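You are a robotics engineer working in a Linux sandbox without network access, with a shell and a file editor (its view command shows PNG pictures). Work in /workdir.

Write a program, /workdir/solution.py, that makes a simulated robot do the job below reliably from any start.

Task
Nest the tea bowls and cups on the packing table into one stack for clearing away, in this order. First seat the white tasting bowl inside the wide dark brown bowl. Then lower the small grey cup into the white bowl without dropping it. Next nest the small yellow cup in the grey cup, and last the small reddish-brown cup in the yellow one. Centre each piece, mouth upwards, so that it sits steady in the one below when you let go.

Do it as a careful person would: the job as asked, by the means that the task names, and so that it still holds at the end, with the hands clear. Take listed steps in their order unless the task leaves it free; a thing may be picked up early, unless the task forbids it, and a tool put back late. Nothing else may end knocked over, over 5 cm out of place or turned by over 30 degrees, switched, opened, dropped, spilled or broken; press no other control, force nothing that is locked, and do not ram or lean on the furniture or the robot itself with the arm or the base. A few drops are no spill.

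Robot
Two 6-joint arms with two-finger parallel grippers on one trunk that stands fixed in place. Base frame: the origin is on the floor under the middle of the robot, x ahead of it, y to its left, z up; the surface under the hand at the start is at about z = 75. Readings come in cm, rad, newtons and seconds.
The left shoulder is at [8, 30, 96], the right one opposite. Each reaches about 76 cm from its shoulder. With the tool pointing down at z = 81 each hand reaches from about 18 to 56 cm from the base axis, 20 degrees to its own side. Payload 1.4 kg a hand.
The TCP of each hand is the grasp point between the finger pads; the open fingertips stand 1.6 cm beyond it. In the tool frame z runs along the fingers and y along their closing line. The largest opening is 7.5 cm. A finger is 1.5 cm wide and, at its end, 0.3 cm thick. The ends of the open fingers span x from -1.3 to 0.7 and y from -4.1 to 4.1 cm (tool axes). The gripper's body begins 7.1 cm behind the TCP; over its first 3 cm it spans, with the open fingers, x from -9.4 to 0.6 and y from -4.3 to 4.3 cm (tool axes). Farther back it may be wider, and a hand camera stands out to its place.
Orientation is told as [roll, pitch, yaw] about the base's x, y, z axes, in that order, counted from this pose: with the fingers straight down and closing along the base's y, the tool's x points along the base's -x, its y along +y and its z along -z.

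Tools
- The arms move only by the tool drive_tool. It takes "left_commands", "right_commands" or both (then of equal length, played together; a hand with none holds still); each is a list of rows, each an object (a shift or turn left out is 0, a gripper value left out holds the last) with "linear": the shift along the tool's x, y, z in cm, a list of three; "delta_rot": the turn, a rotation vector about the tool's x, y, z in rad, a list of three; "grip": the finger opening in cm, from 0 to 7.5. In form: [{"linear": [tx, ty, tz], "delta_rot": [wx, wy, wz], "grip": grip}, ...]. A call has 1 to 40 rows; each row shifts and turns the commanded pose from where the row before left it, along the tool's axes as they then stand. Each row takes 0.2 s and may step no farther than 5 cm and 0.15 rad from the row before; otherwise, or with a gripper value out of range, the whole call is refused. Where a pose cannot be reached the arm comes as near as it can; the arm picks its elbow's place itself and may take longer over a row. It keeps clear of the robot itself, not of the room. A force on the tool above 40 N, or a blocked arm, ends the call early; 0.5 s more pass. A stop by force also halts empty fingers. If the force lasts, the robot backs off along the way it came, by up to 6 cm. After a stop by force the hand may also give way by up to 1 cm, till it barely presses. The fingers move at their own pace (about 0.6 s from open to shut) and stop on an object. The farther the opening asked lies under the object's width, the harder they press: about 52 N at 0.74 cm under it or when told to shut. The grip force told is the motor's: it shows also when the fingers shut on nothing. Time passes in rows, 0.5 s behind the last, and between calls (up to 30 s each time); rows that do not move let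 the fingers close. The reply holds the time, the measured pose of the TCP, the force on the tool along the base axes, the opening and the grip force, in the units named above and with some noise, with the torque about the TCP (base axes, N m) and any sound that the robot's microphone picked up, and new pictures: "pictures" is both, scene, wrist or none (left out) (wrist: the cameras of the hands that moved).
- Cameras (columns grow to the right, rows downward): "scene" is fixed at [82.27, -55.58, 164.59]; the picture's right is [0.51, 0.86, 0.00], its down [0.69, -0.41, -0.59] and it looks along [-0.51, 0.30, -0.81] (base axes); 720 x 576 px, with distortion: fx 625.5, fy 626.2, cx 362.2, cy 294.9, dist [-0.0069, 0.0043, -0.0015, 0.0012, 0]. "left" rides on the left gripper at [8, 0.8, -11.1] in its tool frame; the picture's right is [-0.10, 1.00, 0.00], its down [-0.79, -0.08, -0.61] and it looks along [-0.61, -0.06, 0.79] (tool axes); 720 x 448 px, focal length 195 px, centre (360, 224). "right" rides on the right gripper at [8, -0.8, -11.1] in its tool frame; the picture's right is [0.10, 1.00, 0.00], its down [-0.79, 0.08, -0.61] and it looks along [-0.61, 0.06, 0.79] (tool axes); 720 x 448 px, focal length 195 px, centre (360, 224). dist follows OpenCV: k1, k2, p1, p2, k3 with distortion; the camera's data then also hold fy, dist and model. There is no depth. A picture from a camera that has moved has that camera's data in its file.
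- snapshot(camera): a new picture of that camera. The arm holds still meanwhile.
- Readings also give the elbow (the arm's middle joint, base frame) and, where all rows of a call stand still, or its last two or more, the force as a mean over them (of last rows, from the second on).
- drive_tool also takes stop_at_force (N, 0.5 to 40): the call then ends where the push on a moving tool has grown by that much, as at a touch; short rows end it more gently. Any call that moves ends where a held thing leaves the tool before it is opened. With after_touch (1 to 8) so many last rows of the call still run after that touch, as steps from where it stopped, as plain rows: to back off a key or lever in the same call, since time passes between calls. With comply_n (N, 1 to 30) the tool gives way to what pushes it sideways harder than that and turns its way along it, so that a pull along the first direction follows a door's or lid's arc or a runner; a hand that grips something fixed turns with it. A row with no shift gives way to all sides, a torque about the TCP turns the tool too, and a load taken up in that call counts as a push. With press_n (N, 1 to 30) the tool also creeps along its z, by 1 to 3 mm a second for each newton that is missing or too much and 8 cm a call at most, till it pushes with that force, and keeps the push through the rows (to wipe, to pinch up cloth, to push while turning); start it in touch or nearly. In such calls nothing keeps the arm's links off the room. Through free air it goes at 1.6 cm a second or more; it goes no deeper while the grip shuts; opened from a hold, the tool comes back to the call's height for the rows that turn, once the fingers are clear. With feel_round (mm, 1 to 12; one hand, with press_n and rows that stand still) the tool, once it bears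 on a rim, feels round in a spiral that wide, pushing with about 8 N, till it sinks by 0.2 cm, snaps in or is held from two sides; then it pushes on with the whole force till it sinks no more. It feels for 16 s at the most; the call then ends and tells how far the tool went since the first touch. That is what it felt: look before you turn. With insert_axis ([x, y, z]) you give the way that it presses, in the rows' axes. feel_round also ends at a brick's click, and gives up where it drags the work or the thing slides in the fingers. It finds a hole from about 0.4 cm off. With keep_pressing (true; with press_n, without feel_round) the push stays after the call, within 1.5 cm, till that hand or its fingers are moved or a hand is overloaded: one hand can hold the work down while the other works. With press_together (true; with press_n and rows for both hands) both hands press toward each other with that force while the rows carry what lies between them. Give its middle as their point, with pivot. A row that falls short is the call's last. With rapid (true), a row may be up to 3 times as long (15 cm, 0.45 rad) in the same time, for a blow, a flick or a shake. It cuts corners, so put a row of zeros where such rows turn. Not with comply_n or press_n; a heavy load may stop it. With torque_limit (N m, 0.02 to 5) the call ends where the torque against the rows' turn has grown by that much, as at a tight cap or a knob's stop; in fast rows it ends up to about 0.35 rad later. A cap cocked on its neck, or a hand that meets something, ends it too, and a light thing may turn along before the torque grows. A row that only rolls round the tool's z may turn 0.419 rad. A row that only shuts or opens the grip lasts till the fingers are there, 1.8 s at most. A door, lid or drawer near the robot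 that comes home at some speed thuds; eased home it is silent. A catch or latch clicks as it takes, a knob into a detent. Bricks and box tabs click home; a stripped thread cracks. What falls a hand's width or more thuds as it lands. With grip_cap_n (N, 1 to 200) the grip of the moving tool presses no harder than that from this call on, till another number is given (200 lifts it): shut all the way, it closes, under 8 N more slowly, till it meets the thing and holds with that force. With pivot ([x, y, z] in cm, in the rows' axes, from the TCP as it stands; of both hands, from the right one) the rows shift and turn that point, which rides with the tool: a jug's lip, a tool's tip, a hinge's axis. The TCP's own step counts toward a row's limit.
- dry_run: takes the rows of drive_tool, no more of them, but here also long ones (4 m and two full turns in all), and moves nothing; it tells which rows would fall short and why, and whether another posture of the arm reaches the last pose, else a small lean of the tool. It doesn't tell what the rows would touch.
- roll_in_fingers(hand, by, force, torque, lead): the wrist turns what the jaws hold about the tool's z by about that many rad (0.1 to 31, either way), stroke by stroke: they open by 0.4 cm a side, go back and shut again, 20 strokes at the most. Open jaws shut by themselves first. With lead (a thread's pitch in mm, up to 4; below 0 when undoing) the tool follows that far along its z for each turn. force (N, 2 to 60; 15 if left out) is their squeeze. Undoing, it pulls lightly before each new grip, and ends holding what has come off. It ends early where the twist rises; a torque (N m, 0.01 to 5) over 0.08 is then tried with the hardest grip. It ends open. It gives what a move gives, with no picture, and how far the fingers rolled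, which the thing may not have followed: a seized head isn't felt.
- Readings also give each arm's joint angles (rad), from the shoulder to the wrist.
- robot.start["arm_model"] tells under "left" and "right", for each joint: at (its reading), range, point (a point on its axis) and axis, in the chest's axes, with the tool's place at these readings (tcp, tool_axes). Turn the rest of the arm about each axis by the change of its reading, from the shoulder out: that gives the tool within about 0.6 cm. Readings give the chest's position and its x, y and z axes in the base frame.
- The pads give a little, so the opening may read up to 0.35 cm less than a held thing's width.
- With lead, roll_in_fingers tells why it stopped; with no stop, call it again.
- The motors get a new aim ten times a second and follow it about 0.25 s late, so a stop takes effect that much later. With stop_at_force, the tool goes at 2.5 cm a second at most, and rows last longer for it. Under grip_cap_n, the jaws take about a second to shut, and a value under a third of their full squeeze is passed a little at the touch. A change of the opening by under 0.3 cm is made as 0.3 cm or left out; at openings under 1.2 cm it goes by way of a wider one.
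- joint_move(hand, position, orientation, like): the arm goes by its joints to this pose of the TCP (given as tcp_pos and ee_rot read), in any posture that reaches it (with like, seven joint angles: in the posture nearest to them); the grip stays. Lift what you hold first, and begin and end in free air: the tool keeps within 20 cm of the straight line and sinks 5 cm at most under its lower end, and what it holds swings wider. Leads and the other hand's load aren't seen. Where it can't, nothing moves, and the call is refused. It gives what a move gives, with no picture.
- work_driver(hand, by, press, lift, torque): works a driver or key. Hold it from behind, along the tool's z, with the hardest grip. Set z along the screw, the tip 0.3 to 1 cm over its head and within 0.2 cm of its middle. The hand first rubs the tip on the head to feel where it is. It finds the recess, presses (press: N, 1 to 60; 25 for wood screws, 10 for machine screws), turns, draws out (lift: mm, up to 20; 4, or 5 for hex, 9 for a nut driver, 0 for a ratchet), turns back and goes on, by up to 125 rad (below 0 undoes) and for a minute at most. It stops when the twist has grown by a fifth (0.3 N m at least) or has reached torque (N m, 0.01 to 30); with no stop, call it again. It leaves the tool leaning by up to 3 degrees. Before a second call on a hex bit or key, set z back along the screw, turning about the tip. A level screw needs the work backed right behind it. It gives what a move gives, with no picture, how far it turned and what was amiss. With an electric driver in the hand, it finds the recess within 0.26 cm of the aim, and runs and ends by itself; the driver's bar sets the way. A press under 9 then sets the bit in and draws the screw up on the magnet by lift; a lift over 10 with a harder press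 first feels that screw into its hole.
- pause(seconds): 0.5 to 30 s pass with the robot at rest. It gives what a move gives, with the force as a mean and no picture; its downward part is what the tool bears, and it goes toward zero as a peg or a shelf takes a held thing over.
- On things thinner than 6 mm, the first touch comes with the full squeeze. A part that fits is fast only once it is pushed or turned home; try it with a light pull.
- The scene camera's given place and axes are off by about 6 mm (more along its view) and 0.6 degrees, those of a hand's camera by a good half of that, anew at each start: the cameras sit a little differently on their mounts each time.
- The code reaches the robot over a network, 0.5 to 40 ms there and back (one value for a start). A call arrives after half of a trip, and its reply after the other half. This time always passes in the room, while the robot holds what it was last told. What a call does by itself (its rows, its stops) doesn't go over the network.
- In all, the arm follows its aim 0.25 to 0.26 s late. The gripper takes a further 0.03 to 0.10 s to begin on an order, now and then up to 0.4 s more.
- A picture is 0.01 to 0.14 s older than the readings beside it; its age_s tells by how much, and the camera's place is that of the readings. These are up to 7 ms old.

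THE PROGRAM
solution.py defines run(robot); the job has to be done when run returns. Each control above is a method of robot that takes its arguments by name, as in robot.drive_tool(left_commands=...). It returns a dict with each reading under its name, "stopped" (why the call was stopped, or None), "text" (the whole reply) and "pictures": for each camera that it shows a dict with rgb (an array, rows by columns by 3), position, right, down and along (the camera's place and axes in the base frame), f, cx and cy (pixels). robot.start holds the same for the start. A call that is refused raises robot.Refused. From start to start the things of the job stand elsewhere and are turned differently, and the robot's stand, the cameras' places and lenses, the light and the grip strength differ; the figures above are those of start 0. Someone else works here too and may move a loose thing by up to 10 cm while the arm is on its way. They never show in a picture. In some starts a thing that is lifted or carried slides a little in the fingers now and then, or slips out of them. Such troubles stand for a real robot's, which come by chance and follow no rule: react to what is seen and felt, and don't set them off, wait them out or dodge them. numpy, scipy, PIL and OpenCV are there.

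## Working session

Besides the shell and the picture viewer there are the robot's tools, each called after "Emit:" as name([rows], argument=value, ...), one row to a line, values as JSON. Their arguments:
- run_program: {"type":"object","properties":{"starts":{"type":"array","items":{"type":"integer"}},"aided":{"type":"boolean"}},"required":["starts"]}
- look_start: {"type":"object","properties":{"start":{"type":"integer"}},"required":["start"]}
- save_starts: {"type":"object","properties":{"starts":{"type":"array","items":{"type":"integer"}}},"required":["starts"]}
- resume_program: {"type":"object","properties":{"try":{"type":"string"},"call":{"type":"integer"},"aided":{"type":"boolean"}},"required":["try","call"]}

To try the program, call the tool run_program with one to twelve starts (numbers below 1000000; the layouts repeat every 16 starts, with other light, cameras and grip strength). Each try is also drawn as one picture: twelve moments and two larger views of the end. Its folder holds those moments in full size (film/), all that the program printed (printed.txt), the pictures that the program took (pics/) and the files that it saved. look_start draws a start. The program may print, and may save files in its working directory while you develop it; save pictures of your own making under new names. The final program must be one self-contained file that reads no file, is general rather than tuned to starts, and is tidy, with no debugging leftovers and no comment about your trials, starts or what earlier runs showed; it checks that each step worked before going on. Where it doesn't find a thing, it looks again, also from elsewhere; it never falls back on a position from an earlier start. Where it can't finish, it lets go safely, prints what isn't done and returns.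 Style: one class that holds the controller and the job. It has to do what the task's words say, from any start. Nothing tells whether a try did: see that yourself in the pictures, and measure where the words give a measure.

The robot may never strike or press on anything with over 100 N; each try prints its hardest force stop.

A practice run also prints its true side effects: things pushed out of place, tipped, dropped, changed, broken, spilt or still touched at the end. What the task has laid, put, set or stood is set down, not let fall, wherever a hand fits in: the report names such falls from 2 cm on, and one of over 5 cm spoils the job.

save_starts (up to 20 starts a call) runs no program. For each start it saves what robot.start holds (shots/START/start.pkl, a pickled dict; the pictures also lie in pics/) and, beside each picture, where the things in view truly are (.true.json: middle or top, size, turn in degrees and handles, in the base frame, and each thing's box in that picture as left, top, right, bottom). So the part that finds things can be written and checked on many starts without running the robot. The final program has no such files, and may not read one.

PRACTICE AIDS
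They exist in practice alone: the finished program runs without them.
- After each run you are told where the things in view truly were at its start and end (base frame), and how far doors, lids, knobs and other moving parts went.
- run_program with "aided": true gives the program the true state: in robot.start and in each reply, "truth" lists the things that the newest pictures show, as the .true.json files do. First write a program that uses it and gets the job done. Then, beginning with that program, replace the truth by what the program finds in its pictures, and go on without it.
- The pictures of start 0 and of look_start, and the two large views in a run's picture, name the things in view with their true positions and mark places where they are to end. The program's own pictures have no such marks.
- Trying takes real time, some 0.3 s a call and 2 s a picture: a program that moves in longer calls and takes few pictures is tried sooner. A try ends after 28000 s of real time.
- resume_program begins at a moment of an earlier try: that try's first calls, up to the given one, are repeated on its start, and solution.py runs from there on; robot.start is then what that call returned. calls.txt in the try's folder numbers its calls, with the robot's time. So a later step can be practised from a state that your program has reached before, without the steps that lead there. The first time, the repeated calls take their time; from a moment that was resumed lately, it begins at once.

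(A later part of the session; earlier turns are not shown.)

View /workdir/runs/042_start680008/film.png

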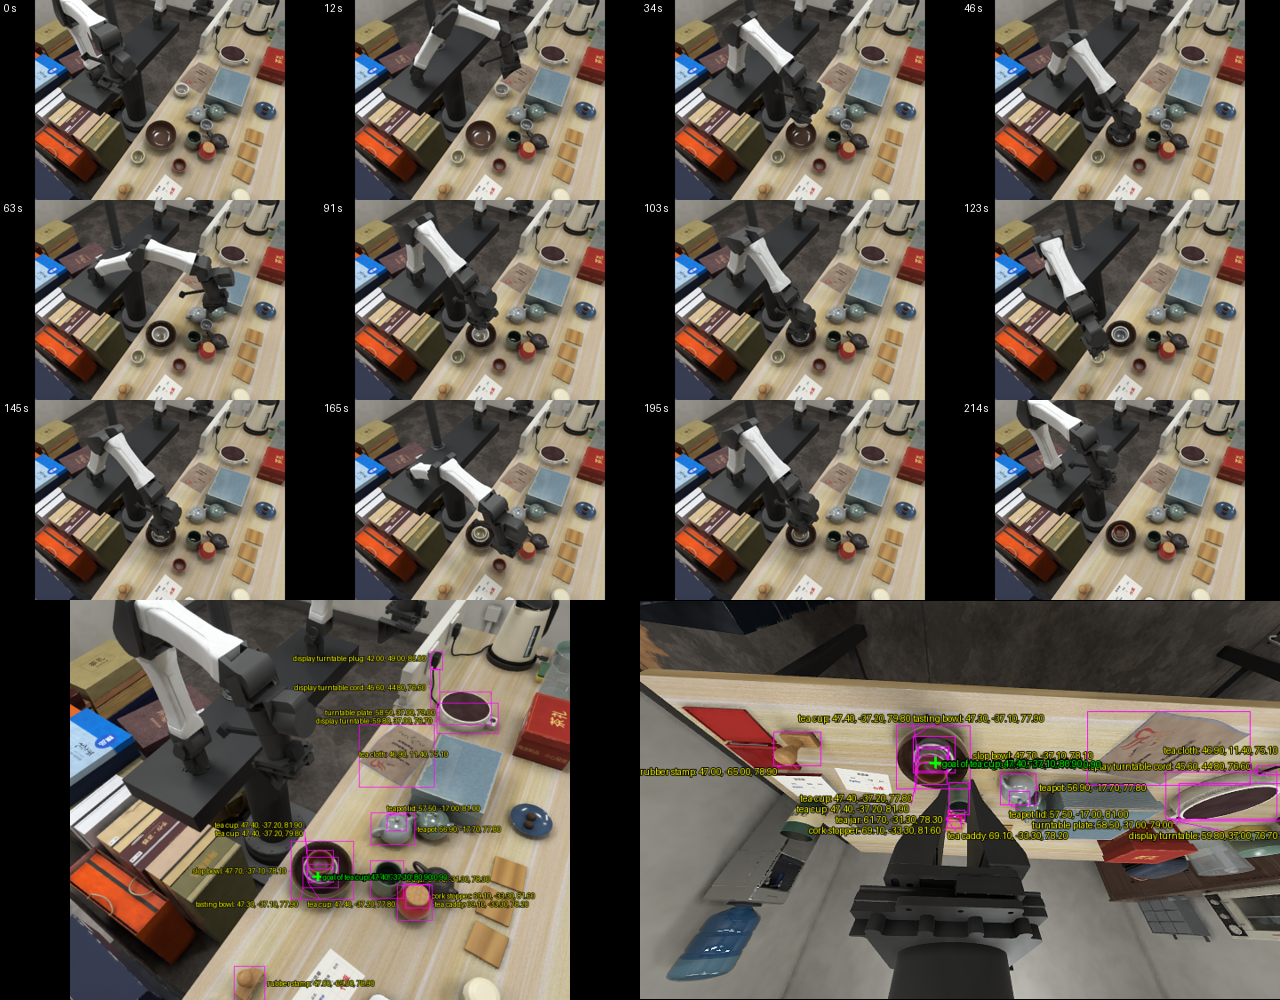

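Emit:
run_program(starts=[720012,730013,740014,750015,761228,772349,783454,794575,805681,816803,827909,839031])

```text
start 720012: the program ran to its end; ended at 206 s after 105 calls; force stops 0; side effects: none; picture: runs/043_start720012/film.png
truly, at the start (base frame, cm): tasting bowl middle [39.2, -13.9, 77.3], turned 95.0 degrees; slop bowl middle [38.6, -42.5, 78.1], turned 159.0 degrees; tea cup middle [58.8, -25.6, 76.7], turned 90.0 degrees; tea cup middle [40.1, -56.4, 76.7], turned -2.0 degrees; tea cup middle [55.9, -48.1, 76.7], turned 68.0 degrees; display turntable plug middle [37.0, 44.0, 85.0], turned 90.0 degrees; display turntable cord middle [40.6, 39.8, 76.6]; turntable plate middle [53.5, 32.0, 79.0], turned to -0.0 degrees (shut 0.0, open 360.0); teapot lid middle [52.5, -22.0, 81.0], turned 122.0 degrees; display turntable middle [54.8, 32.0, 76.7], turned 90.0 degrees; teapot middle [51.9, -22.7, 77.8], turned 52.0 degrees; tea jar middle [56.7, -36.3, 78.3], turned 90.0 degrees; tea cloth middle [41.9, 6.4, 75.1], its own corners [[48.0, -5.8, 75.1], [51.4, 15.6, 75.1], [36.4, 18.2, 75.1], [33.0, -3.2, 75.2]], 100% lying open; kettle base plug middle [37.0, 66.0, 85.0], turned 90.0 degrees; teapot lid middle [60.2, -15.9, 81.2], turned 162.0 degrees; cork stopper middle [64.1, -38.3, 81.6], turned 90.0 degrees
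truly, at the end (base frame, cm): tasting bowl middle [38.7, -42.5, 77.9], turned 46.0 degrees; slop bowl middle [38.6, -42.5, 78.1], turned 159.0 degrees; tea cup middle [38.6, -42.5, 77.8], turned 65.0 degrees; tea cup middle [38.6, -42.5, 79.8], turned 16.0 degrees; tea cup middle [38.6, -42.6, 81.8], turned 67.0 degrees; display turntable plug middle [37.0, 44.0, 85.0], turned 90.0 degrees; teapot lid middle [52.5, -22.0, 81.0], turned 122.0 degrees; display turntable cord middle [40.6, 39.8, 76.6]; teapot middle [51.9, -22.7, 77.8], turned 51.0 degrees; tea jar middle [56.7, -36.3, 78.3], turned 90.0 degrees; turntable plate middle [53.5, 32.0, 79.0], turned to -0.0 degrees (shut 0.0, open 360.0); display turntable middle [54.8, 32.0, 76.7], turned 90.0 degrees; cork stopper middle [64.1, -38.3, 81.6], turned 90.0 degrees; teapot lid middle [60.2, -15.9, 81.2], turned 162.0 degrees; teapot middle [59.2, -16.0, 77.9], turned 3.0 degrees; tea caddy middle [64.1, -38.3, 78.2], turned 90.0 degrees
truly, parts that move: turntable plate turns from 0 (shut) to 360 (open) degrees: -0 at the start, -0 to -0 on the way, -0 at the end; ink pad lid turns from 0 (shut) to 180 (open) degrees: 180 at the start, 180 to 180 on the way, 180 at the end; dial turns from 0 (shut) to 355 (open) degrees: 0 at the start, 0 to 0 on the way, 0 at the end
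The white bowl is 0.1 cm off centre, +0.1 cm above its seat and tilted by 0 degrees.
The grey cup is 0.1 cm off centre, -0.1 cm above its seat and tilted by 1 degrees.
The yellow cup is 0.1 cm off centre, +0.0 cm above its seat and tilted by 2 degrees.
The reddish-brown cup is 0.1 cm off centre, +0.1 cm above its seat and tilted by 2 degrees.
The stack is complete.

start 730013: the program ran to its end; ended at 209 s after 102 calls; force stops 0; side effects: none; picture: runs/043_start730013/film.png
truly, at the start (base frame, cm): tasting bowl middle [38.9, -9.6, 77.3], turned 80.0 degrees; slop bowl middle [39.1, -36.1, 78.1], turned 159.0 degrees; tea cup middle [58.8, -20.6, 76.7], turned 90.0 degrees; tea cup middle [38.6, -51.4, 76.7], turned 5.0 degrees; tea cup middle [55.9, -44.7, 76.7], turned -158.0 degrees; display turntable plug middle [37.0, 49.0, 85.0], turned 90.0 degrees; display turntable cord middle [40.6, 44.8, 76.6]; turntable plate middle [53.5, 37.0, 79.0], turned to -0.0 degrees (shut 0.0, open 360.0); tea cloth middle [41.9, 11.4, 75.1], its own corners [[48.0, -0.8, 75.1], [51.4, 20.6, 75.1], [36.4, 23.2, 75.1], [33.0, 1.8, 75.2]], 100% lying open; teapot lid middle [52.5, -17.0, 81.0], turned 122.0 degrees; display turntable middle [54.8, 37.0, 76.7], turned 90.0 degrees; teapot middle [51.9, -17.7, 77.8], turned 52.0 degrees; tea jar middle [56.7, -31.3, 78.3], turned 90.0 degrees; cork stopper middle [64.1, -33.3, 81.6], turned 90.0 degrees; turntable key middle [63.0, 37.0, 77.5], slid to -0.0 (shut 0.0, open 0.2); tea caddy middle [64.1, -33.3, 78.2], turned 90.0 degrees
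truly, at the end (base frame, cm): tasting bowl middle [38.7, -36.0, 77.9], turned 42.0 degrees; slop bowl middle [39.1, -36.1, 78.1], turned 159.0 degrees; tea cup middle [38.6, -36.1, 77.8], turned 66.0 degrees; tea cup middle [38.6, -36.1, 79.8], turned 30.0 degrees; tea cup middle [38.6, -36.0, 81.8], turned -152.0 degrees; display turntable plug middle [37.0, 49.0, 85.0], turned 90.0 degrees; teapot lid middle [52.5, -17.0, 81.0], turned 122.0 degrees; display turntable cord middle [40.6, 44.8, 76.6]; tea jar middle [56.7, -31.3, 78.3], turned 90.0 degrees; teapot middle [51.9, -17.7, 77.8], turned 51.0 degrees; turntable plate middle [53.5, 37.0, 79.0], turned to -0.0 degrees (shut 0.0, open 360.0); tea cloth middle [41.9, 11.4, 75.1], its own corners [[48.0, -0.8, 75.1], [51.4, 20.6, 75.1], [36.4, 23.2, 75.1], [33.0, 1.8, 75.2]], 100% lying open; cork stopper middle [64.1, -33.3, 81.6], turned 90.0 degrees; display turntable middle [54.8, 37.0, 76.7], turned 90.0 degrees; tea caddy middle [64.1, -33.3, 78.2], turned 90.0 degrees; clay teapot lid middle [66.9, -26.2, 80.7], turned 90.0 degrees
truly, parts that move: turntable plate turns from 0 (shut) to 360 (open) degrees: -0 at the start, -0 to -0 on the way, -0 at the end; turntable key slides from 0 (shut) to 2 (open) mm: -0 at the start, -0 to -0 on the way, -0 at the end; ink pad lid turns from 0 (shut) to 180 (open) degrees: 180 at the start, 180 to 180 on the way, 180 at the end; dial turns from 0 (shut) to 355 (open) degrees: 0 at the start, 0 to 0 on the way, 0 at the end
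The white bowl is 0.4 cm off centre, -0.0 cm above its seat and tilted by 0 degrees.
The grey cup is 0.2 cm off centre, -0.1 cm above its seat and tilted by 2 degrees.
The yellow cup is 0.1 cm off centre, +0.1 cm above its seat and tilted by 3 degrees.
The reddish-brown cup is 0.2 cm off centre, +0.1 cm above its seat and tilted by 7 degrees.
The stack is complete.

start 740014: the program ran to its end; ended at 212 s after 108 calls; force stops 0; side effects: none; picture: runs/043_start740014/film.png
truly, at the start (base frame, cm): tasting bowl middle [38.6, -24.3, 77.3], turned -96.0 degrees; slop bowl middle [44.2, -41.3, 78.1], turned -3.0 degrees; tea cup middle [58.8, -20.6, 76.7], turned 90.0 degrees; tea cup middle [38.3, -54.3, 76.7], turned -82.0 degrees; tea cup middle [56.6, -43.7, 76.7], turned 12.0 degrees; display turntable plug middle [37.0, 49.0, 85.0], turned 90.0 degrees; display turntable cord middle [40.6, 44.8, 76.6]; turntable plate middle [53.5, 37.0, 79.0], turned to -0.0 degrees (shut 0.0, open 360.0); tea cloth middle [41.9, 11.4, 75.1], its own corners [[48.0, -0.8, 75.1], [51.4, 20.6, 75.1], [36.4, 23.2, 75.1], [33.0, 1.8, 75.2]], 100% lying open; display turntable middle [54.8, 37.0, 76.7], turned 90.0 degrees; teapot lid middle [52.5, -17.0, 81.0], turned 122.0 degrees; tea jar middle [56.7, -31.3, 78.3], turned 90.0 degrees; teapot middle [51.9, -17.7, 77.8], turned 52.0 degrees; turntable key middle [63.0, 37.0, 77.5], slid to -0.0 (shut 0.0, open 0.2); cork stopper middle [64.1, -33.3, 81.6], turned 90.0 degrees; rubber stamp middle [42.0, -65.0, 78.9], turned 90.0 degrees
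truly, at the end (base frame, cm): tasting bowl middle [44.2, -41.3, 77.9], turned -123.0 degrees; slop bowl middle [44.2, -41.3, 78.1], turned -3.0 degrees; tea cup middle [44.2, -41.3, 77.8], turned 65.0 degrees; tea cup middle [44.3, -41.3, 79.7], turned -57.0 degrees; tea cup middle [44.2, -41.4, 81.7], turned 10.0 degrees; display turntable plug middle [37.0, 49.0, 85.0], turned 90.0 degrees; teapot lid middle [52.5, -17.0, 81.0], turned 122.0 degrees; display turntable cord middle [40.6, 44.8, 76.6]; tea jar middle [56.7, -31.3, 78.3], turned 90.0 degrees; teapot middle [51.9, -17.7, 77.8], turned 51.0 degrees; turntable plate middle [53.5, 37.0, 79.0], turned to -0.0 degrees (shut 0.0, open 360.0); tea cloth middle [41.9, 11.4, 75.1], its own corners [[48.0, -0.8, 75.1], [51.4, 20.6, 75.1], [36.4, 23.2, 75.1], [33.0, 1.8, 75.2]], 100% lying open; display turntable middle [54.8, 37.0, 76.7], turned 90.0 degrees; cork stopper middle [64.1, -33.3, 81.6], turned 90.0 degrees; tea caddy middle [64.1, -33.3, 78.2], turned 90.0 degrees; clay teapot lid middle [66.9, -26.2, 80.7], turned 90.0 degrees
truly, parts that move: turntable plate turns from 0 (shut) to 360 (open) degrees: -0 at the start, -0 to -0 on the way, -0 at the end; turntable key slides from 0 (shut) to 2 (open) mm: -0 at the start, -0 to -0 on the way, -0 at the end; ink pad lid turns from 0 (shut) to 180 (open) degrees: 180 at the start, 180 to 180 on the way, 180 at the end; dial turns from 0 (shut) to 355 (open) degrees: 0 at the start, 0 to 0 on the way, 0 at the end
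The white bowl is 0.0 cm off centre, -0.1 cm above its seat and tilted by 0 degrees.
The grey cup is 0.1 cm off centre, -0.1 cm above its seat and tilted by 1 degrees.
The yellow cup is 0.0 cm off centre, +0.0 cm above its seat and tilted by 1 degrees.
The reddish-brown cup is 0.2 cm off centre, +0.1 cm above its seat and tilted by 1 degrees.
The stack is complete.

start 750015: the program ran to its end; ended at 228 s after 114 calls; force stops 0; side effects: clean cup is still touched; picture: runs/043_start750015/film.png
truly, at the start (base frame, cm): tasting bowl middle [39.0, -15.0, 77.3], turned 90.0 degrees; slop bowl middle [41.9, -34.7, 78.1], turned 92.0 degrees; tea cup middle [58.8, -20.6, 76.7], turned 90.0 degrees; tea cup middle [42.1, -50.3, 76.7], turned 109.0 degrees; tea cup middle [56.9, -42.9, 76.7], turned 125.0 degrees; display turntable plug middle [37.0, 49.0, 85.0], turned 90.0 degrees; display turntable cord middle [40.6, 44.7, 76.6]; turntable plate middle [53.5, 37.0, 79.0], turned to -0.0 degrees (shut 0.0, open 360.0); tea cloth middle [41.9, 11.3, 75.1], its own corners [[48.0, -0.9, 75.1], [51.4, 20.6, 75.1], [36.4, 23.2, 75.1], [33.0, 1.8, 75.2]], 100% lying open; display turntable middle [54.8, 37.0, 76.7], turned 90.0 degrees; tea jar middle [56.7, -31.3, 78.3], turned 90.0 degrees; teapot lid middle [52.5, -17.0, 81.0], turned 122.0 degrees; rubber stamp middle [42.0, -65.0, 78.9], turned 90.0 degrees; teapot middle [51.9, -17.7, 77.8], turned 52.0 degrees; cork stopper middle [64.1, -33.3, 81.6], turned 90.0 degrees; worn gift box lid middle [60.7, 5.2, 82.0], turned 92.0 degrees
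truly, at the end (base frame, cm): tasting bowl middle [42.1, -34.6, 77.9], turned 43.0 degrees; slop bowl middle [41.9, -34.7, 78.1], turned 92.0 degrees; tea cup middle [42.0, -34.4, 77.8], turned 74.0 degrees; tea cup middle [34.7, -31.5, 97.2], turned 129.0 degrees; tea cup middle [56.9, -42.9, 76.7], turned 125.0 degrees; display turntable plug middle [37.0, 49.0, 85.0], turned 90.0 degrees; teapot lid middle [52.5, -17.0, 81.0], turned 122.0 degrees; tea jar middle [56.7, -31.3, 78.3], turned 90.0 degrees; teapot middle [51.9, -17.7, 77.8], turned 52.0 degrees; display turntable cord middle [40.6, 44.7, 76.6]; cork stopper middle [64.1, -33.3, 81.6], turned 90.0 degrees; turntable plate middle [53.5, 37.0, 79.0], turned to -0.0 degrees (shut 0.0, open 360.0); tea cloth middle [41.9, 11.3, 75.1], its own corners [[48.0, -0.9, 75.1], [51.4, 20.6, 75.1], [36.4, 23.2, 75.1], [33.0, 1.8, 75.2]], 100% lying open; tea caddy middle [64.1, -33.3, 78.2], turned 90.0 degrees; display turntable middle [54.8, 37.0, 76.7], turned 90.0 degrees; clay teapot lid middle [66.9, -26.3, 80.7], turned 90.0 degrees
truly, parts that move: turntable plate turns from 0 (shut) to 360 (open) degrees: -0 at the start, -0 to -0 on the way, -0 at the end; ink pad lid turns from 0 (shut) to 180 (open) degrees: 180 at the start, 180 to 180 on the way, 180 at the end
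The white bowl is 0.1 cm off centre, -0.0 cm above its seat and tilted by 1 degrees.
The grey cup is 0.2 cm off centre, -0.1 cm above its seat and tilted by 2 degrees.
Stopped: the yellow cup is not to be seen standing upright. Not nested: yellow cup, reddish-brown cup.

start 761228: the program ran to its end; ended at 211 s after 107 calls; force stops 0; side effects: none; picture: runs/043_start761228/film.png
truly, at the start (base frame, cm): tasting bowl middle [39.2, -13.9, 77.3], turned 95.0 degrees; slop bowl middle [38.6, -42.5, 78.1], turned 159.0 degrees; tea cup middle [58.8, -25.6, 76.7], turned 90.0 degrees; tea cup middle [40.1, -56.4, 76.7], turned -2.0 degrees; tea cup middle [55.9, -48.1, 76.7], turned 68.0 degrees; display turntable plug middle [37.0, 44.0, 85.0], turned 90.0 degrees; display turntable cord middle [40.6, 39.7, 76.6]; turntable plate middle [53.5, 32.0, 79.0], turned to -0.0 degrees (shut 0.0, open 360.0); display turntable middle [54.8, 32.0, 76.7], turned 90.0 degrees; tea cloth middle [41.9, 6.3, 75.1], its own corners [[48.0, -5.9, 75.1], [51.4, 15.6, 75.1], [36.4, 18.2, 75.1], [33.0, -3.2, 75.2]], 100% lying open; teapot lid middle [52.5, -22.0, 81.0], turned 122.0 degrees; kettle base plug middle [37.0, 66.0, 85.0], turned 90.0 degrees; teapot middle [51.9, -22.7, 77.8], turned 52.0 degrees; tea jar middle [56.7, -36.3, 78.3], turned 90.0 degrees
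truly, at the end (base frame, cm): tasting bowl middle [38.5, -42.5, 77.9], turned 45.0 degrees; slop bowl middle [38.6, -42.5, 78.1], turned 158.0 degrees; tea cup middle [38.4, -42.6, 77.8], turned 64.0 degrees; tea cup middle [38.4, -42.6, 79.8], turned 15.0 degrees; tea cup middle [38.3, -42.6, 81.8], turned 66.0 degrees; display turntable plug middle [37.0, 44.0, 85.0], turned 90.0 degrees; teapot lid middle [52.5, -22.0, 81.0], turned 122.0 degrees; teapot middle [51.9, -22.7, 77.8], turned 51.0 degrees; display turntable cord middle [40.6, 39.7, 76.6]; tea jar middle [56.7, -36.3, 78.3], turned 90.0 degrees; turntable plate middle [53.5, 32.0, 79.0], turned to -0.0 degrees (shut 0.0, open 360.0); cork stopper middle [64.1, -38.3, 81.6], turned 90.0 degrees; teapot lid middle [60.2, -16.0, 81.2], turned 162.0 degrees; display turntable middle [54.8, 32.0, 76.7], turned 90.0 degrees; teapot middle [59.2, -16.0, 77.9], turned 2.0 degrees; tea caddy middle [64.1, -38.3, 78.2], turned 90.0 degrees
truly, parts that move: turntable plate turns from 0 (shut) to 360 (open) degrees: -0 at the start, -0 to -0 on the way, -0 at the end; ink pad lid turns from 0 (shut) to 180 (open) degrees: 180 at the start, 180 to 180 on the way, 180 at the end; dial turns from 0 (shut) to 355 (open) degrees: 0 at the start, 0 to 0 on the way, 0 at the end
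The white bowl is 0.1 cm off centre, -0.1 cm above its seat and tilted by 1 degrees.
The grey cup is 0.2 cm off centre, -0.1 cm above its seat and tilted by 2 degrees.
The yellow cup is 0.0 cm off centre, +0.1 cm above its seat and tilted by 1 degrees.
The reddish-brown cup is 0.3 cm off centre, +0.2 cm above its seat and tilted by 1 degrees.
The stack is complete.

start 772349: the program ran to its end; ended at 227 s after 114 calls; force stops 0; side effects: none; picture: runs/043_start772349/film.png
truly, at the start (base frame, cm): tasting bowl middle [38.9, -9.6, 77.3], turned 80.0 degrees; slop bowl middle [39.1, -36.1, 78.1], turned 159.0 degrees; tea cup middle [58.8, -20.6, 76.7], turned 90.0 degrees; tea cup middle [38.6, -51.4, 76.7], turned 5.0 degrees; tea cup middle [55.9, -44.7, 76.7], turned -158.0 degrees; display turntable plug middle [37.0, 49.0, 85.0], turned 90.0 degrees; display turntable cord middle [40.6, 44.8, 76.6]; turntable plate middle [53.5, 37.0, 79.0], turned to -0.0 degrees (shut 0.0, open 360.0); tea cloth middle [41.9, 11.4, 75.1], its own corners [[48.0, -0.8, 75.1], [51.4, 20.6, 75.1], [36.4, 23.2, 75.1], [33.0, 1.8, 75.2]], 100% lying open; display turntable middle [54.8, 37.0, 76.7], turned 90.0 degrees; teapot lid middle [52.5, -17.0, 81.0], turned 122.0 degrees; tea jar middle [56.7, -31.3, 78.3], turned 90.0 degrees; teapot middle [51.9, -17.7, 77.8], turned 52.0 degrees; turntable key middle [63.0, 37.0, 77.5], slid to -0.0 (shut 0.0, open 0.2); rubber stamp middle [42.0, -65.0, 78.9], turned 90.0 degrees; worn gift box lid middle [60.7, 5.3, 82.0], turned 92.0 degrees
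truly, at the end (base frame, cm): tasting bowl middle [38.9, -36.3, 77.9], turned 37.0 degrees; slop bowl middle [39.1, -36.1, 78.1], turned 159.0 degrees; tea cup middle [38.8, -36.5, 77.8], turned 68.0 degrees; tea cup middle [38.9, -36.5, 79.8], turned 26.0 degrees; tea cup middle [38.8, -36.6, 81.7], turned -154.0 degrees; display turntable plug middle [37.0, 49.0, 85.0], turned 90.0 degrees; teapot lid middle [52.5, -17.0, 81.0], turned 122.0 degrees; display turntable cord middle [40.6, 44.8, 76.6]; tea jar middle [56.7, -31.3, 78.3], turned 90.0 degrees; teapot middle [51.9, -17.7, 77.8], turned 52.0 degrees; turntable plate middle [53.5, 37.0, 79.0], turned to -0.0 degrees (shut 0.0, open 360.0); tea cloth middle [41.9, 11.4, 75.1], its own corners [[48.0, -0.8, 75.1], [51.4, 20.6, 75.1], [36.4, 23.2, 75.1], [33.0, 1.8, 75.2]], 100% lying open; display turntable middle [54.8, 37.0, 76.7], turned 90.0 degrees; cork stopper middle [64.1, -33.3, 81.6], turned 90.0 degrees; tea caddy middle [64.1, -33.3, 78.2], turned 90.0 degrees; clay teapot lid middle [66.9, -26.2, 80.7], turned 90.0 degrees
truly, parts that move: turntable plate turns from 0 (shut) to 360 (open) degrees: -0 at the start, -0 to -0 on the way, -0 at the end; turntable key slides from 0 (shut) to 2 (open) mm: -0 at the start, -0 to -0 on the way, -0 at the end; ink pad lid turns from 0 (shut) to 180 (open) degrees: 180 at the start, 180 to 180 on the way, 180 at the end; dial turns from 0 (shut) to 355 (open) degrees: 0 at the start, 0 to 0 on the way, 0 at the end
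The white bowl is 0.3 cm off centre, +0.0 cm above its seat and tilted by 0 degrees.
The grey cup is 0.2 cm off centre, -0.1 cm above its seat and tilted by 1 degrees.
The yellow cup is 0.0 cm off centre, +0.0 cm above its seat and tilted by 4 degrees.
The reddish-brown cup is 0.3 cm off centre, +0.1 cm above its seat and tilted by 3 degrees.
The stack is complete.

start 783454: the program ran to its end; ended at 197 s after 99 calls; force stops 0; side effects: none; picture: runs/043_start783454/film.png
truly, at the start (base frame, cm): tasting bowl middle [38.6, -24.3, 77.3], turned -96.0 degrees; slop bowl middle [44.2, -41.3, 78.1], turned -3.0 degrees; tea cup middle [58.8, -20.6, 76.7], turned 90.0 degrees; tea cup middle [38.3, -54.3, 76.7], turned -83.0 degrees; tea cup middle [56.6, -43.7, 76.7], turned 12.0 degrees; display turntable plug middle [37.0, 49.0, 85.0], turned 90.0 degrees; display turntable cord middle [40.6, 44.7, 76.6]; turntable plate middle [53.5, 37.0, 79.0], turned to -0.0 degrees (shut 0.0, open 360.0); tea cloth middle [41.9, 11.3, 75.1], its own corners [[48.0, -0.9, 75.1], [51.4, 20.6, 75.1], [36.4, 23.2, 75.1], [33.0, 1.8, 75.2]], 100% lying open; display turntable middle [54.8, 37.0, 76.7], turned 90.0 degrees; rubber stamp middle [42.0, -65.0, 78.9], turned 90.0 degrees; tea jar middle [56.7, -31.3, 78.3], turned 90.0 degrees; teapot lid middle [52.5, -17.0, 81.0], turned 122.0 degrees; turntable key middle [63.0, 37.0, 77.5], slid to -0.0 (shut 0.0, open 0.2); teapot middle [51.9, -17.7, 77.8], turned 52.0 degrees; old order slip middle [56.0, -57.5, 75.0], its own corners [[59.6, -64.6, 75.0], [61.4, -51.7, 75.0], [52.4, -50.4, 75.0], [50.6, -63.3, 75.0]], 100% lying open
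truly, at the end (base frame, cm): tasting bowl middle [44.4, -41.4, 77.9], turned -124.0 degrees; slop bowl middle [44.2, -41.3, 78.1], turned -3.0 degrees; tea cup middle [44.2, -41.4, 77.8], turned 64.0 degrees; tea cup middle [44.2, -41.3, 79.8], turned -64.0 degrees; tea cup middle [44.3, -41.4, 81.8], turned 12.0 degrees; display turntable plug middle [37.0, 49.0, 85.0], turned 90.0 degrees; teapot lid middle [52.5, -17.0, 81.0], turned 122.0 degrees; display turntable cord middle [40.6, 44.7, 76.6]; tea jar middle [56.7, -31.3, 78.3], turned 90.0 degrees; teapot middle [51.9, -17.7, 77.8], turned 52.0 degrees; turntable plate middle [53.5, 37.0, 79.0], turned to -0.0 degrees (shut 0.0, open 360.0); tea cloth middle [41.9, 11.3, 75.1], its own corners [[48.0, -0.9, 75.1], [51.4, 20.6, 75.1], [36.4, 23.2, 75.1], [33.0, 1.8, 75.2]], 100% lying open; cork stopper middle [64.1, -33.3, 81.6], turned 90.0 degrees; display turntable middle [54.8, 37.0, 76.7], turned 90.0 degrees; tea caddy middle [64.1, -33.3, 78.2], turned 90.0 degrees; clay teapot lid middle [66.9, -26.3, 80.7], turned 90.0 degrees
truly, parts that move: turntable plate turns from 0 (shut) to 360 (open) degrees: -0 at the start, -0 to -0 on the way, -0 at the end; turntable key slides from 0 (shut) to 2 (open) mm: -0 at the start, -0 to -0 on the way, -0 at the end; ink pad lid turns from 0 (shut) to 180 (open) degrees: 180 at the start, 180 to 180 on the way, 180 at the end; dial turns from 0 (shut) to 355 (open) degrees: 0 at the start, 0 to 0 on the way, 0 at the end
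The white bowl is 0.1 cm off centre, +0.1 cm above its seat and tilted by 0 degrees.
The grey cup is 0.1 cm off centre, -0.2 cm above its seat and tilted by 1 degrees.
The yellow cup is 0.1 cm off centre, +0.1 cm above its seat and tilted by 1 degrees.
The reddish-brown cup is 0.1 cm off centre, +0.2 cm above its seat and tilted by 2 degrees.
The stack is complete.

start 794575: the program ran to its end; ended at 200 s after 103 calls; force stops 0; side effects: none; picture: runs/043_start794575/film.png
truly, at the start (base frame, cm): tasting bowl middle [39.0, -15.0, 77.3], turned 90.0 degrees; slop bowl middle [41.9, -34.7, 78.1], turned 92.0 degrees; tea cup middle [58.8, -20.6, 76.7], turned 90.0 degrees; tea cup middle [42.1, -50.3, 76.7], turned 109.0 degrees; tea cup middle [56.9, -42.9, 76.7], turned 125.0 degrees; display turntable plug middle [37.0, 49.0, 85.0], turned 90.0 degrees; display turntable cord middle [40.6, 44.8, 76.6]; turntable plate middle [53.5, 37.0, 79.0], turned to -0.0 degrees (shut 0.0, open 360.0); tea cloth middle [41.9, 11.4, 75.1], its own corners [[48.0, -0.8, 75.1], [51.4, 20.6, 75.1], [36.4, 23.2, 75.1], [33.0, 1.8, 75.2]], 100% lying open; display turntable middle [54.8, 37.0, 76.7], turned 90.0 degrees; teapot lid middle [52.5, -17.0, 81.0], turned 122.0 degrees; teapot middle [51.9, -17.7, 77.8], turned 52.0 degrees; tea jar middle [56.7, -31.3, 78.3], turned 90.0 degrees; cork stopper middle [64.1, -33.3, 81.6], turned 90.0 degrees; worn gift box lid middle [60.7, 5.3, 82.0], turned 92.0 degrees; teapot lid middle [60.2, -10.9, 81.2], turned 162.0 degrees
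truly, at the end (base frame, cm): tasting bowl middle [41.8, -34.7, 77.9], turned 62.0 degrees; slop bowl middle [41.9, -34.7, 78.1], turned 92.0 degrees; tea cup middle [41.7, -34.6, 77.8], turned 73.0 degrees; tea cup middle [41.7, -34.6, 79.7], turned 133.0 degrees; tea cup middle [41.7, -34.6, 81.7], turned 137.0 degrees; display turntable plug middle [37.0, 49.0, 85.0], turned 90.0 degrees; teapot lid middle [52.5, -17.0, 81.0], turned 122.0 degrees; tea jar middle [56.7, -31.3, 78.3], turned 90.0 degrees; display turntable cord middle [40.6, 44.8, 76.6]; teapot middle [51.9, -17.7, 77.8], turned 52.0 degrees; turntable plate middle [53.5, 37.0, 79.0], turned to -0.0 degrees (shut 0.0, open 360.0); tea cloth middle [41.9, 11.4, 75.1], its own corners [[48.0, -0.8, 75.1], [51.4, 20.6, 75.1], [36.4, 23.2, 75.1], [33.0, 1.8, 75.2]], 100% lying open; cork stopper middle [64.1, -33.3, 81.6], turned 90.0 degrees; display turntable middle [54.8, 37.0, 76.7], turned 90.0 degrees; tea caddy middle [64.1, -33.3, 78.2], turned 90.0 degrees; clay teapot lid middle [66.9, -26.2, 80.7], turned 90.0 degrees
truly, parts that move: turntable plate turns from 0 (shut) to 360 (open) degrees: -0 at the start, -0 to -0 on the way, -0 at the end; ink pad lid turns from 0 (shut) to 180 (open) degrees: 180 at the start, 180 to 180 on the way, 180 at the end; dial turns from 0 (shut) to 355 (open) degrees: 0 at the start, 0 to 0 on the way, 0 at the end
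The white bowl is 0.2 cm off centre, +0.0 cm above its seat and tilted by 0 degrees.
The grey cup is 0.1 cm off centre, -0.1 cm above its seat and tilted by 1 degrees.
The yellow cup is 0.1 cm off centre, -0.1 cm above its seat and tilted by 2 degrees.
The reddish-brown cup is 0.1 cm off centre, +0.1 cm above its seat and tilted by 1 degrees.
The stack is complete.

start 805681: the program ran to its end; ended at 199 s after 99 calls; force stops 0; side effects: none; picture: runs/043_start805681/film.png
truly, at the start (base frame, cm): tasting bowl middle [38.4, -18.1, 77.3], turned -172.0 degrees; slop bowl middle [41.3, -37.4, 78.1], turned -178.0 degrees; tea cup middle [58.8, -20.6, 76.7], turned 90.0 degrees; tea cup middle [42.6, -50.4, 76.7], turned -175.0 degrees; tea cup middle [55.8, -46.8, 76.7], turned -178.0 degrees; display turntable plug middle [37.0, 49.0, 85.0], turned 90.0 degrees; display turntable cord middle [40.6, 44.7, 76.6]; turntable plate middle [53.5, 37.0, 79.0], turned to -0.0 degrees (shut 0.0, open 360.0); rubber stamp middle [42.0, -65.0, 78.9], turned 90.0 degrees; tea cloth middle [41.9, 11.3, 75.1], its own corners [[48.0, -0.9, 75.1], [51.4, 20.6, 75.1], [36.4, 23.2, 75.1], [33.0, 1.8, 75.2]], 100% lying open; display turntable middle [54.8, 37.0, 76.7], turned 90.0 degrees; tea jar middle [56.7, -31.3, 78.3], turned 90.0 degrees; old order slip middle [56.0, -57.5, 75.0], its own corners [[59.6, -64.6, 75.0], [61.4, -51.7, 75.0], [52.4, -50.4, 75.0], [50.6, -63.3, 75.0]], 100% lying open; cork stopper middle [64.1, -33.3, 81.6], turned 90.0 degrees; teapot lid middle [52.5, -17.0, 81.0], turned 122.0 degrees; ink pad lid middle [40.1, -77.0, 75.3], turned to 180.0 degrees (shut 0.0, open 180.0)
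truly, at the end (base frame, cm): tasting bowl middle [41.5, -37.5, 77.9], turned 154.0 degrees; slop bowl middle [41.3, -37.4, 78.1], turned -178.0 degrees; tea cup middle [41.5, -37.6, 77.8], turned 67.0 degrees; tea cup middle [41.5, -37.6, 79.8], turned -156.0 degrees; tea cup middle [41.5, -37.7, 81.9], turned -171.0 degrees; display turntable plug middle [37.0, 49.0, 85.0], turned 90.0 degrees; teapot lid middle [52.5, -17.0, 81.0], turned 122.0 degrees; display turntable cord middle [40.6, 44.7, 76.6]; tea jar middle [56.7, -31.3, 78.3], turned 90.0 degrees; teapot middle [51.9, -17.7, 77.8], turned 51.0 degrees; turntable plate middle [53.5, 37.0, 79.0], turned to -0.0 degrees (shut 0.0, open 360.0); tea cloth middle [41.9, 11.3, 75.1], its own corners [[48.0, -0.9, 75.1], [51.4, 20.6, 75.1], [36.4, 23.2, 75.1], [33.0, 1.8, 75.2]], 100% lying open; cork stopper middle [64.1, -33.3, 81.6], turned 90.0 degrees; display turntable middle [54.8, 37.0, 76.7], turned 90.0 degrees; tea caddy middle [64.1, -33.3, 78.2], turned 90.0 degrees; clay teapot lid middle [66.9, -26.3, 80.7], turned 90.0 degrees
truly, parts that move: turntable plate turns from 0 (shut) to 360 (open) degrees: -0 at the start, -0 to -0 on the way, -0 at the end; ink pad lid turns from 0 (shut) to 180 (open) degrees: 180 at the start, 180 to 180 on the way, 180 at the end; dial turns from 0 (shut) to 355 (open) degrees: 0 at the start, 0 to 0 on the way, 0 at the end
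The white bowl is 0.2 cm off centre, -0.1 cm above its seat and tilted by 1 degrees.
The grey cup is 0.1 cm off centre, -0.1 cm above its seat and tilted by 2 degrees.
The yellow cup is 0.0 cm off centre, +0.1 cm above its seat and tilted by 2 degrees.
The reddish-brown cup is 0.2 cm off centre, +0.2 cm above its seat and tilted by 2 degrees.
The stack is complete.

start 816803: the program ran to its end; ended at 204 s after 104 calls; force stops 0; side effects: none; picture: runs/043_start816803/film.png
truly, at the start (base frame, cm): tasting bowl middle [39.0, -15.0, 77.3], turned 90.0 degrees; slop bowl middle [39.0, -39.3, 78.1], turned 172.0 degrees; tea cup middle [58.8, -20.6, 76.7], turned 90.0 degrees; tea cup middle [39.3, -55.1, 76.7], turned -149.0 degrees; tea cup middle [54.5, -42.5, 76.7], turned 85.0 degrees; display turntable plug middle [37.0, 49.0, 85.0], turned 90.0 degrees; display turntable cord middle [40.6, 44.8, 76.6]; turntable plate middle [53.5, 37.0, 79.0], turned to -0.0 degrees (shut 0.0, open 360.0); tea cloth middle [41.9, 11.4, 75.1], its own corners [[48.0, -0.8, 75.1], [51.4, 20.6, 75.1], [36.4, 23.2, 75.1], [33.0, 1.8, 75.2]], 100% lying open; display turntable middle [54.8, 37.0, 76.7], turned 90.0 degrees; teapot lid middle [52.5, -17.0, 81.0], turned 122.0 degrees; teapot middle [51.9, -17.7, 77.8], turned 52.0 degrees; tea jar middle [56.7, -31.3, 78.3], turned 90.0 degrees; turntable key middle [63.0, 37.0, 77.5], slid to -0.0 (shut 0.0, open 0.2); worn gift box lid middle [60.7, 5.3, 82.0], turned 92.0 degrees; cork stopper middle [64.1, -33.3, 81.6], turned 90.0 degrees
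truly, at the end (base frame, cm): tasting bowl middle [39.1, -39.0, 77.9], turned 61.0 degrees; slop bowl middle [39.0, -39.3, 78.1], turned 172.0 degrees; tea cup middle [39.1, -38.8, 77.8], turned 64.0 degrees; tea cup middle [39.1, -38.8, 79.8], turned -127.0 degrees; tea cup middle [39.1, -38.9, 81.7], turned 83.0 degrees; display turntable plug middle [37.0, 49.0, 85.0], turned 90.0 degrees; teapot lid middle [52.5, -17.0, 81.0], turned 122.0 degrees; display turntable cord middle [40.6, 44.8, 76.6]; tea jar middle [56.7, -31.3, 78.3], turned 90.0 degrees; teapot middle [51.9, -17.7, 77.8], turned 52.0 degrees; turntable plate middle [53.5, 37.0, 79.0], turned to -0.0 degrees (shut 0.0, open 360.0); tea cloth middle [41.9, 11.4, 75.1], its own corners [[48.0, -0.8, 75.1], [51.4, 20.6, 75.1], [36.4, 23.2, 75.1], [33.0, 1.8, 75.2]], 100% lying open; cork stopper middle [64.1, -33.3, 81.6], turned 90.0 degrees; display turntable middle [54.8, 37.0, 76.7], turned 90.0 degrees; tea caddy middle [64.1, -33.3, 78.2], turned 90.0 degrees; clay teapot lid middle [66.9, -26.2, 80.7], turned 90.0 degrees
truly, parts that move: turntable plate turns from 0 (shut) to 360 (open) degrees: -0 at the start, -0 to -0 on the way, -0 at the end; turntable key slides from 0 (shut) to 2 (open) mm: -0 at the start, -0 to -0 on the way, -0 at the end; ink pad lid turns from 0 (shut) to 180 (open) degrees: 180 at the start, 180 to 180 on the way, 180 at the end; dial turns from 0 (shut) to 355 (open) degrees: 0 at the start, 0 to 0 on the way, 0 at the end
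The white bowl is 0.2 cm off centre, -0.1 cm above its seat and tilted by 1 degrees.
The grey cup is 0.3 cm off centre, -0.1 cm above its seat and tilted by 1 degrees.
The yellow cup is 0.1 cm off centre, +0.1 cm above its seat and tilted by 3 degrees.
The reddish-brown cup is 0.2 cm off centre, +0.1 cm above its seat and tilted by 1 degrees.
The stack is complete.

start 827909: the program ran to its end; ended at 248 s after 129 calls; force stops 0; side effects: none; picture: runs/043_start827909/film.png
truly, at the start (base frame, cm): tasting bowl middle [38.0, -17.4, 77.3], turned 177.0 degrees; slop bowl middle [40.1, -34.2, 78.1], turned -178.0 degrees; tea cup middle [58.8, -20.6, 76.7], turned 90.0 degrees; tea cup middle [40.4, -51.3, 76.7], turned -65.0 degrees; tea cup middle [52.7, -45.7, 76.7], turned -159.0 degrees; display turntable plug middle [37.0, 49.0, 85.0], turned 90.0 degrees; display turntable cord middle [40.6, 44.8, 76.6]; turntable plate middle [53.5, 37.0, 79.0], turned to -0.0 degrees (shut 0.0, open 360.0); tea cloth middle [41.9, 11.4, 75.1], its own corners [[48.0, -0.8, 75.1], [51.4, 20.6, 75.1], [36.4, 23.2, 75.1], [33.0, 1.8, 75.2]], 100% lying open; display turntable middle [54.8, 37.0, 76.7], turned 90.0 degrees; teapot lid middle [52.5, -17.0, 81.0], turned 122.0 degrees; tea jar middle [56.7, -31.3, 78.3], turned 90.0 degrees; teapot middle [51.9, -17.7, 77.8], turned 52.0 degrees; cork stopper middle [64.1, -33.3, 81.6], turned 90.0 degrees; rubber stamp middle [42.0, -65.0, 78.9], turned 90.0 degrees; worn gift box lid middle [60.7, 5.3, 82.0], turned 92.0 degrees
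truly, at the end (base frame, cm): tasting bowl middle [40.0, -34.3, 77.9], turned 156.0 degrees; slop bowl middle [40.1, -34.2, 78.1], turned -178.0 degrees; tea cup middle [39.9, -34.4, 77.8], turned 79.0 degrees; tea cup middle [40.0, -34.4, 79.7], turned -41.0 degrees; tea cup middle [39.9, -34.4, 81.7], turned -149.0 degrees; display turntable plug middle [37.0, 49.0, 85.0], turned 90.0 degrees; display turntable cord middle [40.6, 44.8, 76.6]; teapot lid middle [52.5, -17.0, 81.0], turned 122.0 degrees; tea jar middle [56.7, -31.3, 78.3], turned 90.0 degrees; teapot middle [51.9, -17.7, 77.8], turned 52.0 degrees; turntable plate middle [53.5, 37.0, 79.0], turned to -0.0 degrees (shut 0.0, open 360.0); tea cloth middle [41.9, 11.4, 75.1], its own corners [[48.0, -0.8, 75.1], [51.4, 20.6, 75.1], [36.4, 23.2, 75.1], [33.0, 1.8, 75.2]], 100% lying open; display turntable middle [54.8, 37.0, 76.7], turned 90.0 degrees; cork stopper middle [64.1, -33.3, 81.6], turned 90.0 degrees; tea caddy middle [64.1, -33.3, 78.2], turned 90.0 degrees; clay teapot lid middle [66.9, -26.2, 80.7], turned 90.0 degrees
truly, parts that move: turntable plate turns from 0 (shut) to 360 (open) degrees: -0 at the start, -0 to -0 on the way, -0 at the end; ink pad lid turns from 0 (shut) to 180 (open) degrees: 180 at the start, 180 to 180 on the way, 180 at the end; dial turns from 0 (shut) to 355 (open) degrees: 0 at the start, 0 to 0 on the way, 0 at the end
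The white bowl is 1.3 cm off centre, -0.2 cm above its seat and tilted by 1 degrees.
The white bowl is 0.1 cm off centre, -0.2 cm above its seat and tilted by 1 degrees.
The grey cup is 0.2 cm off centre, +0.0 cm above its seat and tilted by 1 degrees.
The yellow cup is 0.1 cm off centre, -0.1 cm above its seat and tilted by 2 degrees.
The reddish-brown cup is 0.1 cm off centre, +0.2 cm above its seat and tilted by 2 degrees.
The stack is complete.

start 839031: the program ran to its end; ended at 212 s after 103 calls; force stops 0; side effects: none; picture: runs/043_start839031/film.png
truly, at the start (base frame, cm): tasting bowl middle [38.9, -9.4, 77.3], turned -84.0 degrees; slop bowl middle [39.3, -37.2, 78.1], turned 45.0 degrees; tea cup middle [58.8, -20.6, 76.7], turned 90.0 degrees; tea cup middle [46.0, -54.1, 76.7], turned -169.0 degrees; tea cup middle [57.0, -43.7, 76.7], turned -100.0 degrees; display turntable plug middle [37.0, 49.0, 85.0], turned 90.0 degrees; display turntable cord middle [40.6, 44.7, 76.6]; turntable plate middle [53.5, 37.0, 79.0], turned to -0.0 degrees (shut 0.0, open 360.0); tea cloth middle [41.9, 11.3, 75.1], its own corners [[48.0, -0.9, 75.1], [51.4, 20.6, 75.1], [36.4, 23.2, 75.1], [33.0, 1.8, 75.2]], 100% lying open; display turntable middle [54.8, 37.0, 76.7], turned 90.0 degrees; rubber stamp middle [42.0, -65.0, 78.9], turned 90.0 degrees; tea jar middle [56.7, -31.3, 78.3], turned 90.0 degrees; teapot lid middle [52.5, -17.0, 81.0], turned 122.0 degrees; cork stopper middle [64.1, -33.3, 81.6], turned 90.0 degrees; old order slip middle [56.0, -57.5, 75.0], its own corners [[59.6, -64.6, 75.0], [61.4, -51.7, 75.0], [52.4, -50.4, 75.0], [50.6, -63.3, 75.0]], 100% lying open; teapot middle [51.9, -17.7, 77.8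], turned 52.0 degrees
truly, at the end (base frame, cm): tasting bowl middle [39.4, -37.2, 77.9], turned -128.0 degrees; slop bowl middle [39.3, -37.2, 78.1], turned 45.0 degrees; tea cup middle [39.6, -37.2, 77.8], turned 71.0 degrees; tea cup middle [39.6, -37.2, 79.8], turned -150.0 degrees; tea cup middle [39.6, -37.3, 81.8], turned -92.0 degrees; display turntable plug middle [37.0, 49.0, 85.0], turned 90.0 degrees; teapot lid middle [52.5, -17.0, 81.0], turned 122.0 degrees; display turntable cord middle [40.6, 44.7, 76.6]; tea jar middle [56.7, -31.3, 78.3], turned 90.0 degrees; teapot middle [51.9, -17.7, 77.8], turned 51.0 degrees; turntable plate middle [53.5, 37.0, 79.0], turned to -0.0 degrees (shut 0.0, open 360.0); tea cloth middle [41.9, 11.3, 75.1], its own corners [[48.0, -0.9, 75.1], [51.4, 20.6, 75.1], [36.4, 23.2, 75.1], [33.0, 1.8, 75.2]], 100% lying open; display turntable middle [54.8, 37.0, 76.7], turned 90.0 degrees; cork stopper middle [64.1, -33.3, 81.6], turned 90.0 degrees; tea caddy middle [64.1, -33.3, 78.2], turned 90.0 degrees; clay teapot lid middle [66.9, -26.3, 80.7], turned 90.0 degrees
truly, parts that move: turntable plate turns from 0 (shut) to 360 (open) degrees: -0 at the start, -0 to -0 on the way, -0 at the end; ink pad lid turns from 0 (shut) to 180 (open) degrees: 180 at the start, 180 to 180 on the way, 180 at the end; dial turns from 0 (shut) to 355 (open) degrees: 0 at the start, 0 to 0 on the way, 0 at the end
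The white bowl is 0.1 cm off centre, -0.1 cm above its seat and tilted by 1 degrees.
The grey cup is 0.2 cm off centre, -0.0 cm above its seat and tilted by 1 degrees.
The yellow cup is 0.0 cm off centre, +0.0 cm above its seat and tilted by 3 degrees.
The reddish-brown cup is 0.2 cm off centre, +0.1 cm above its seat and tilted by 2 degrees.
The stack is complete.
```

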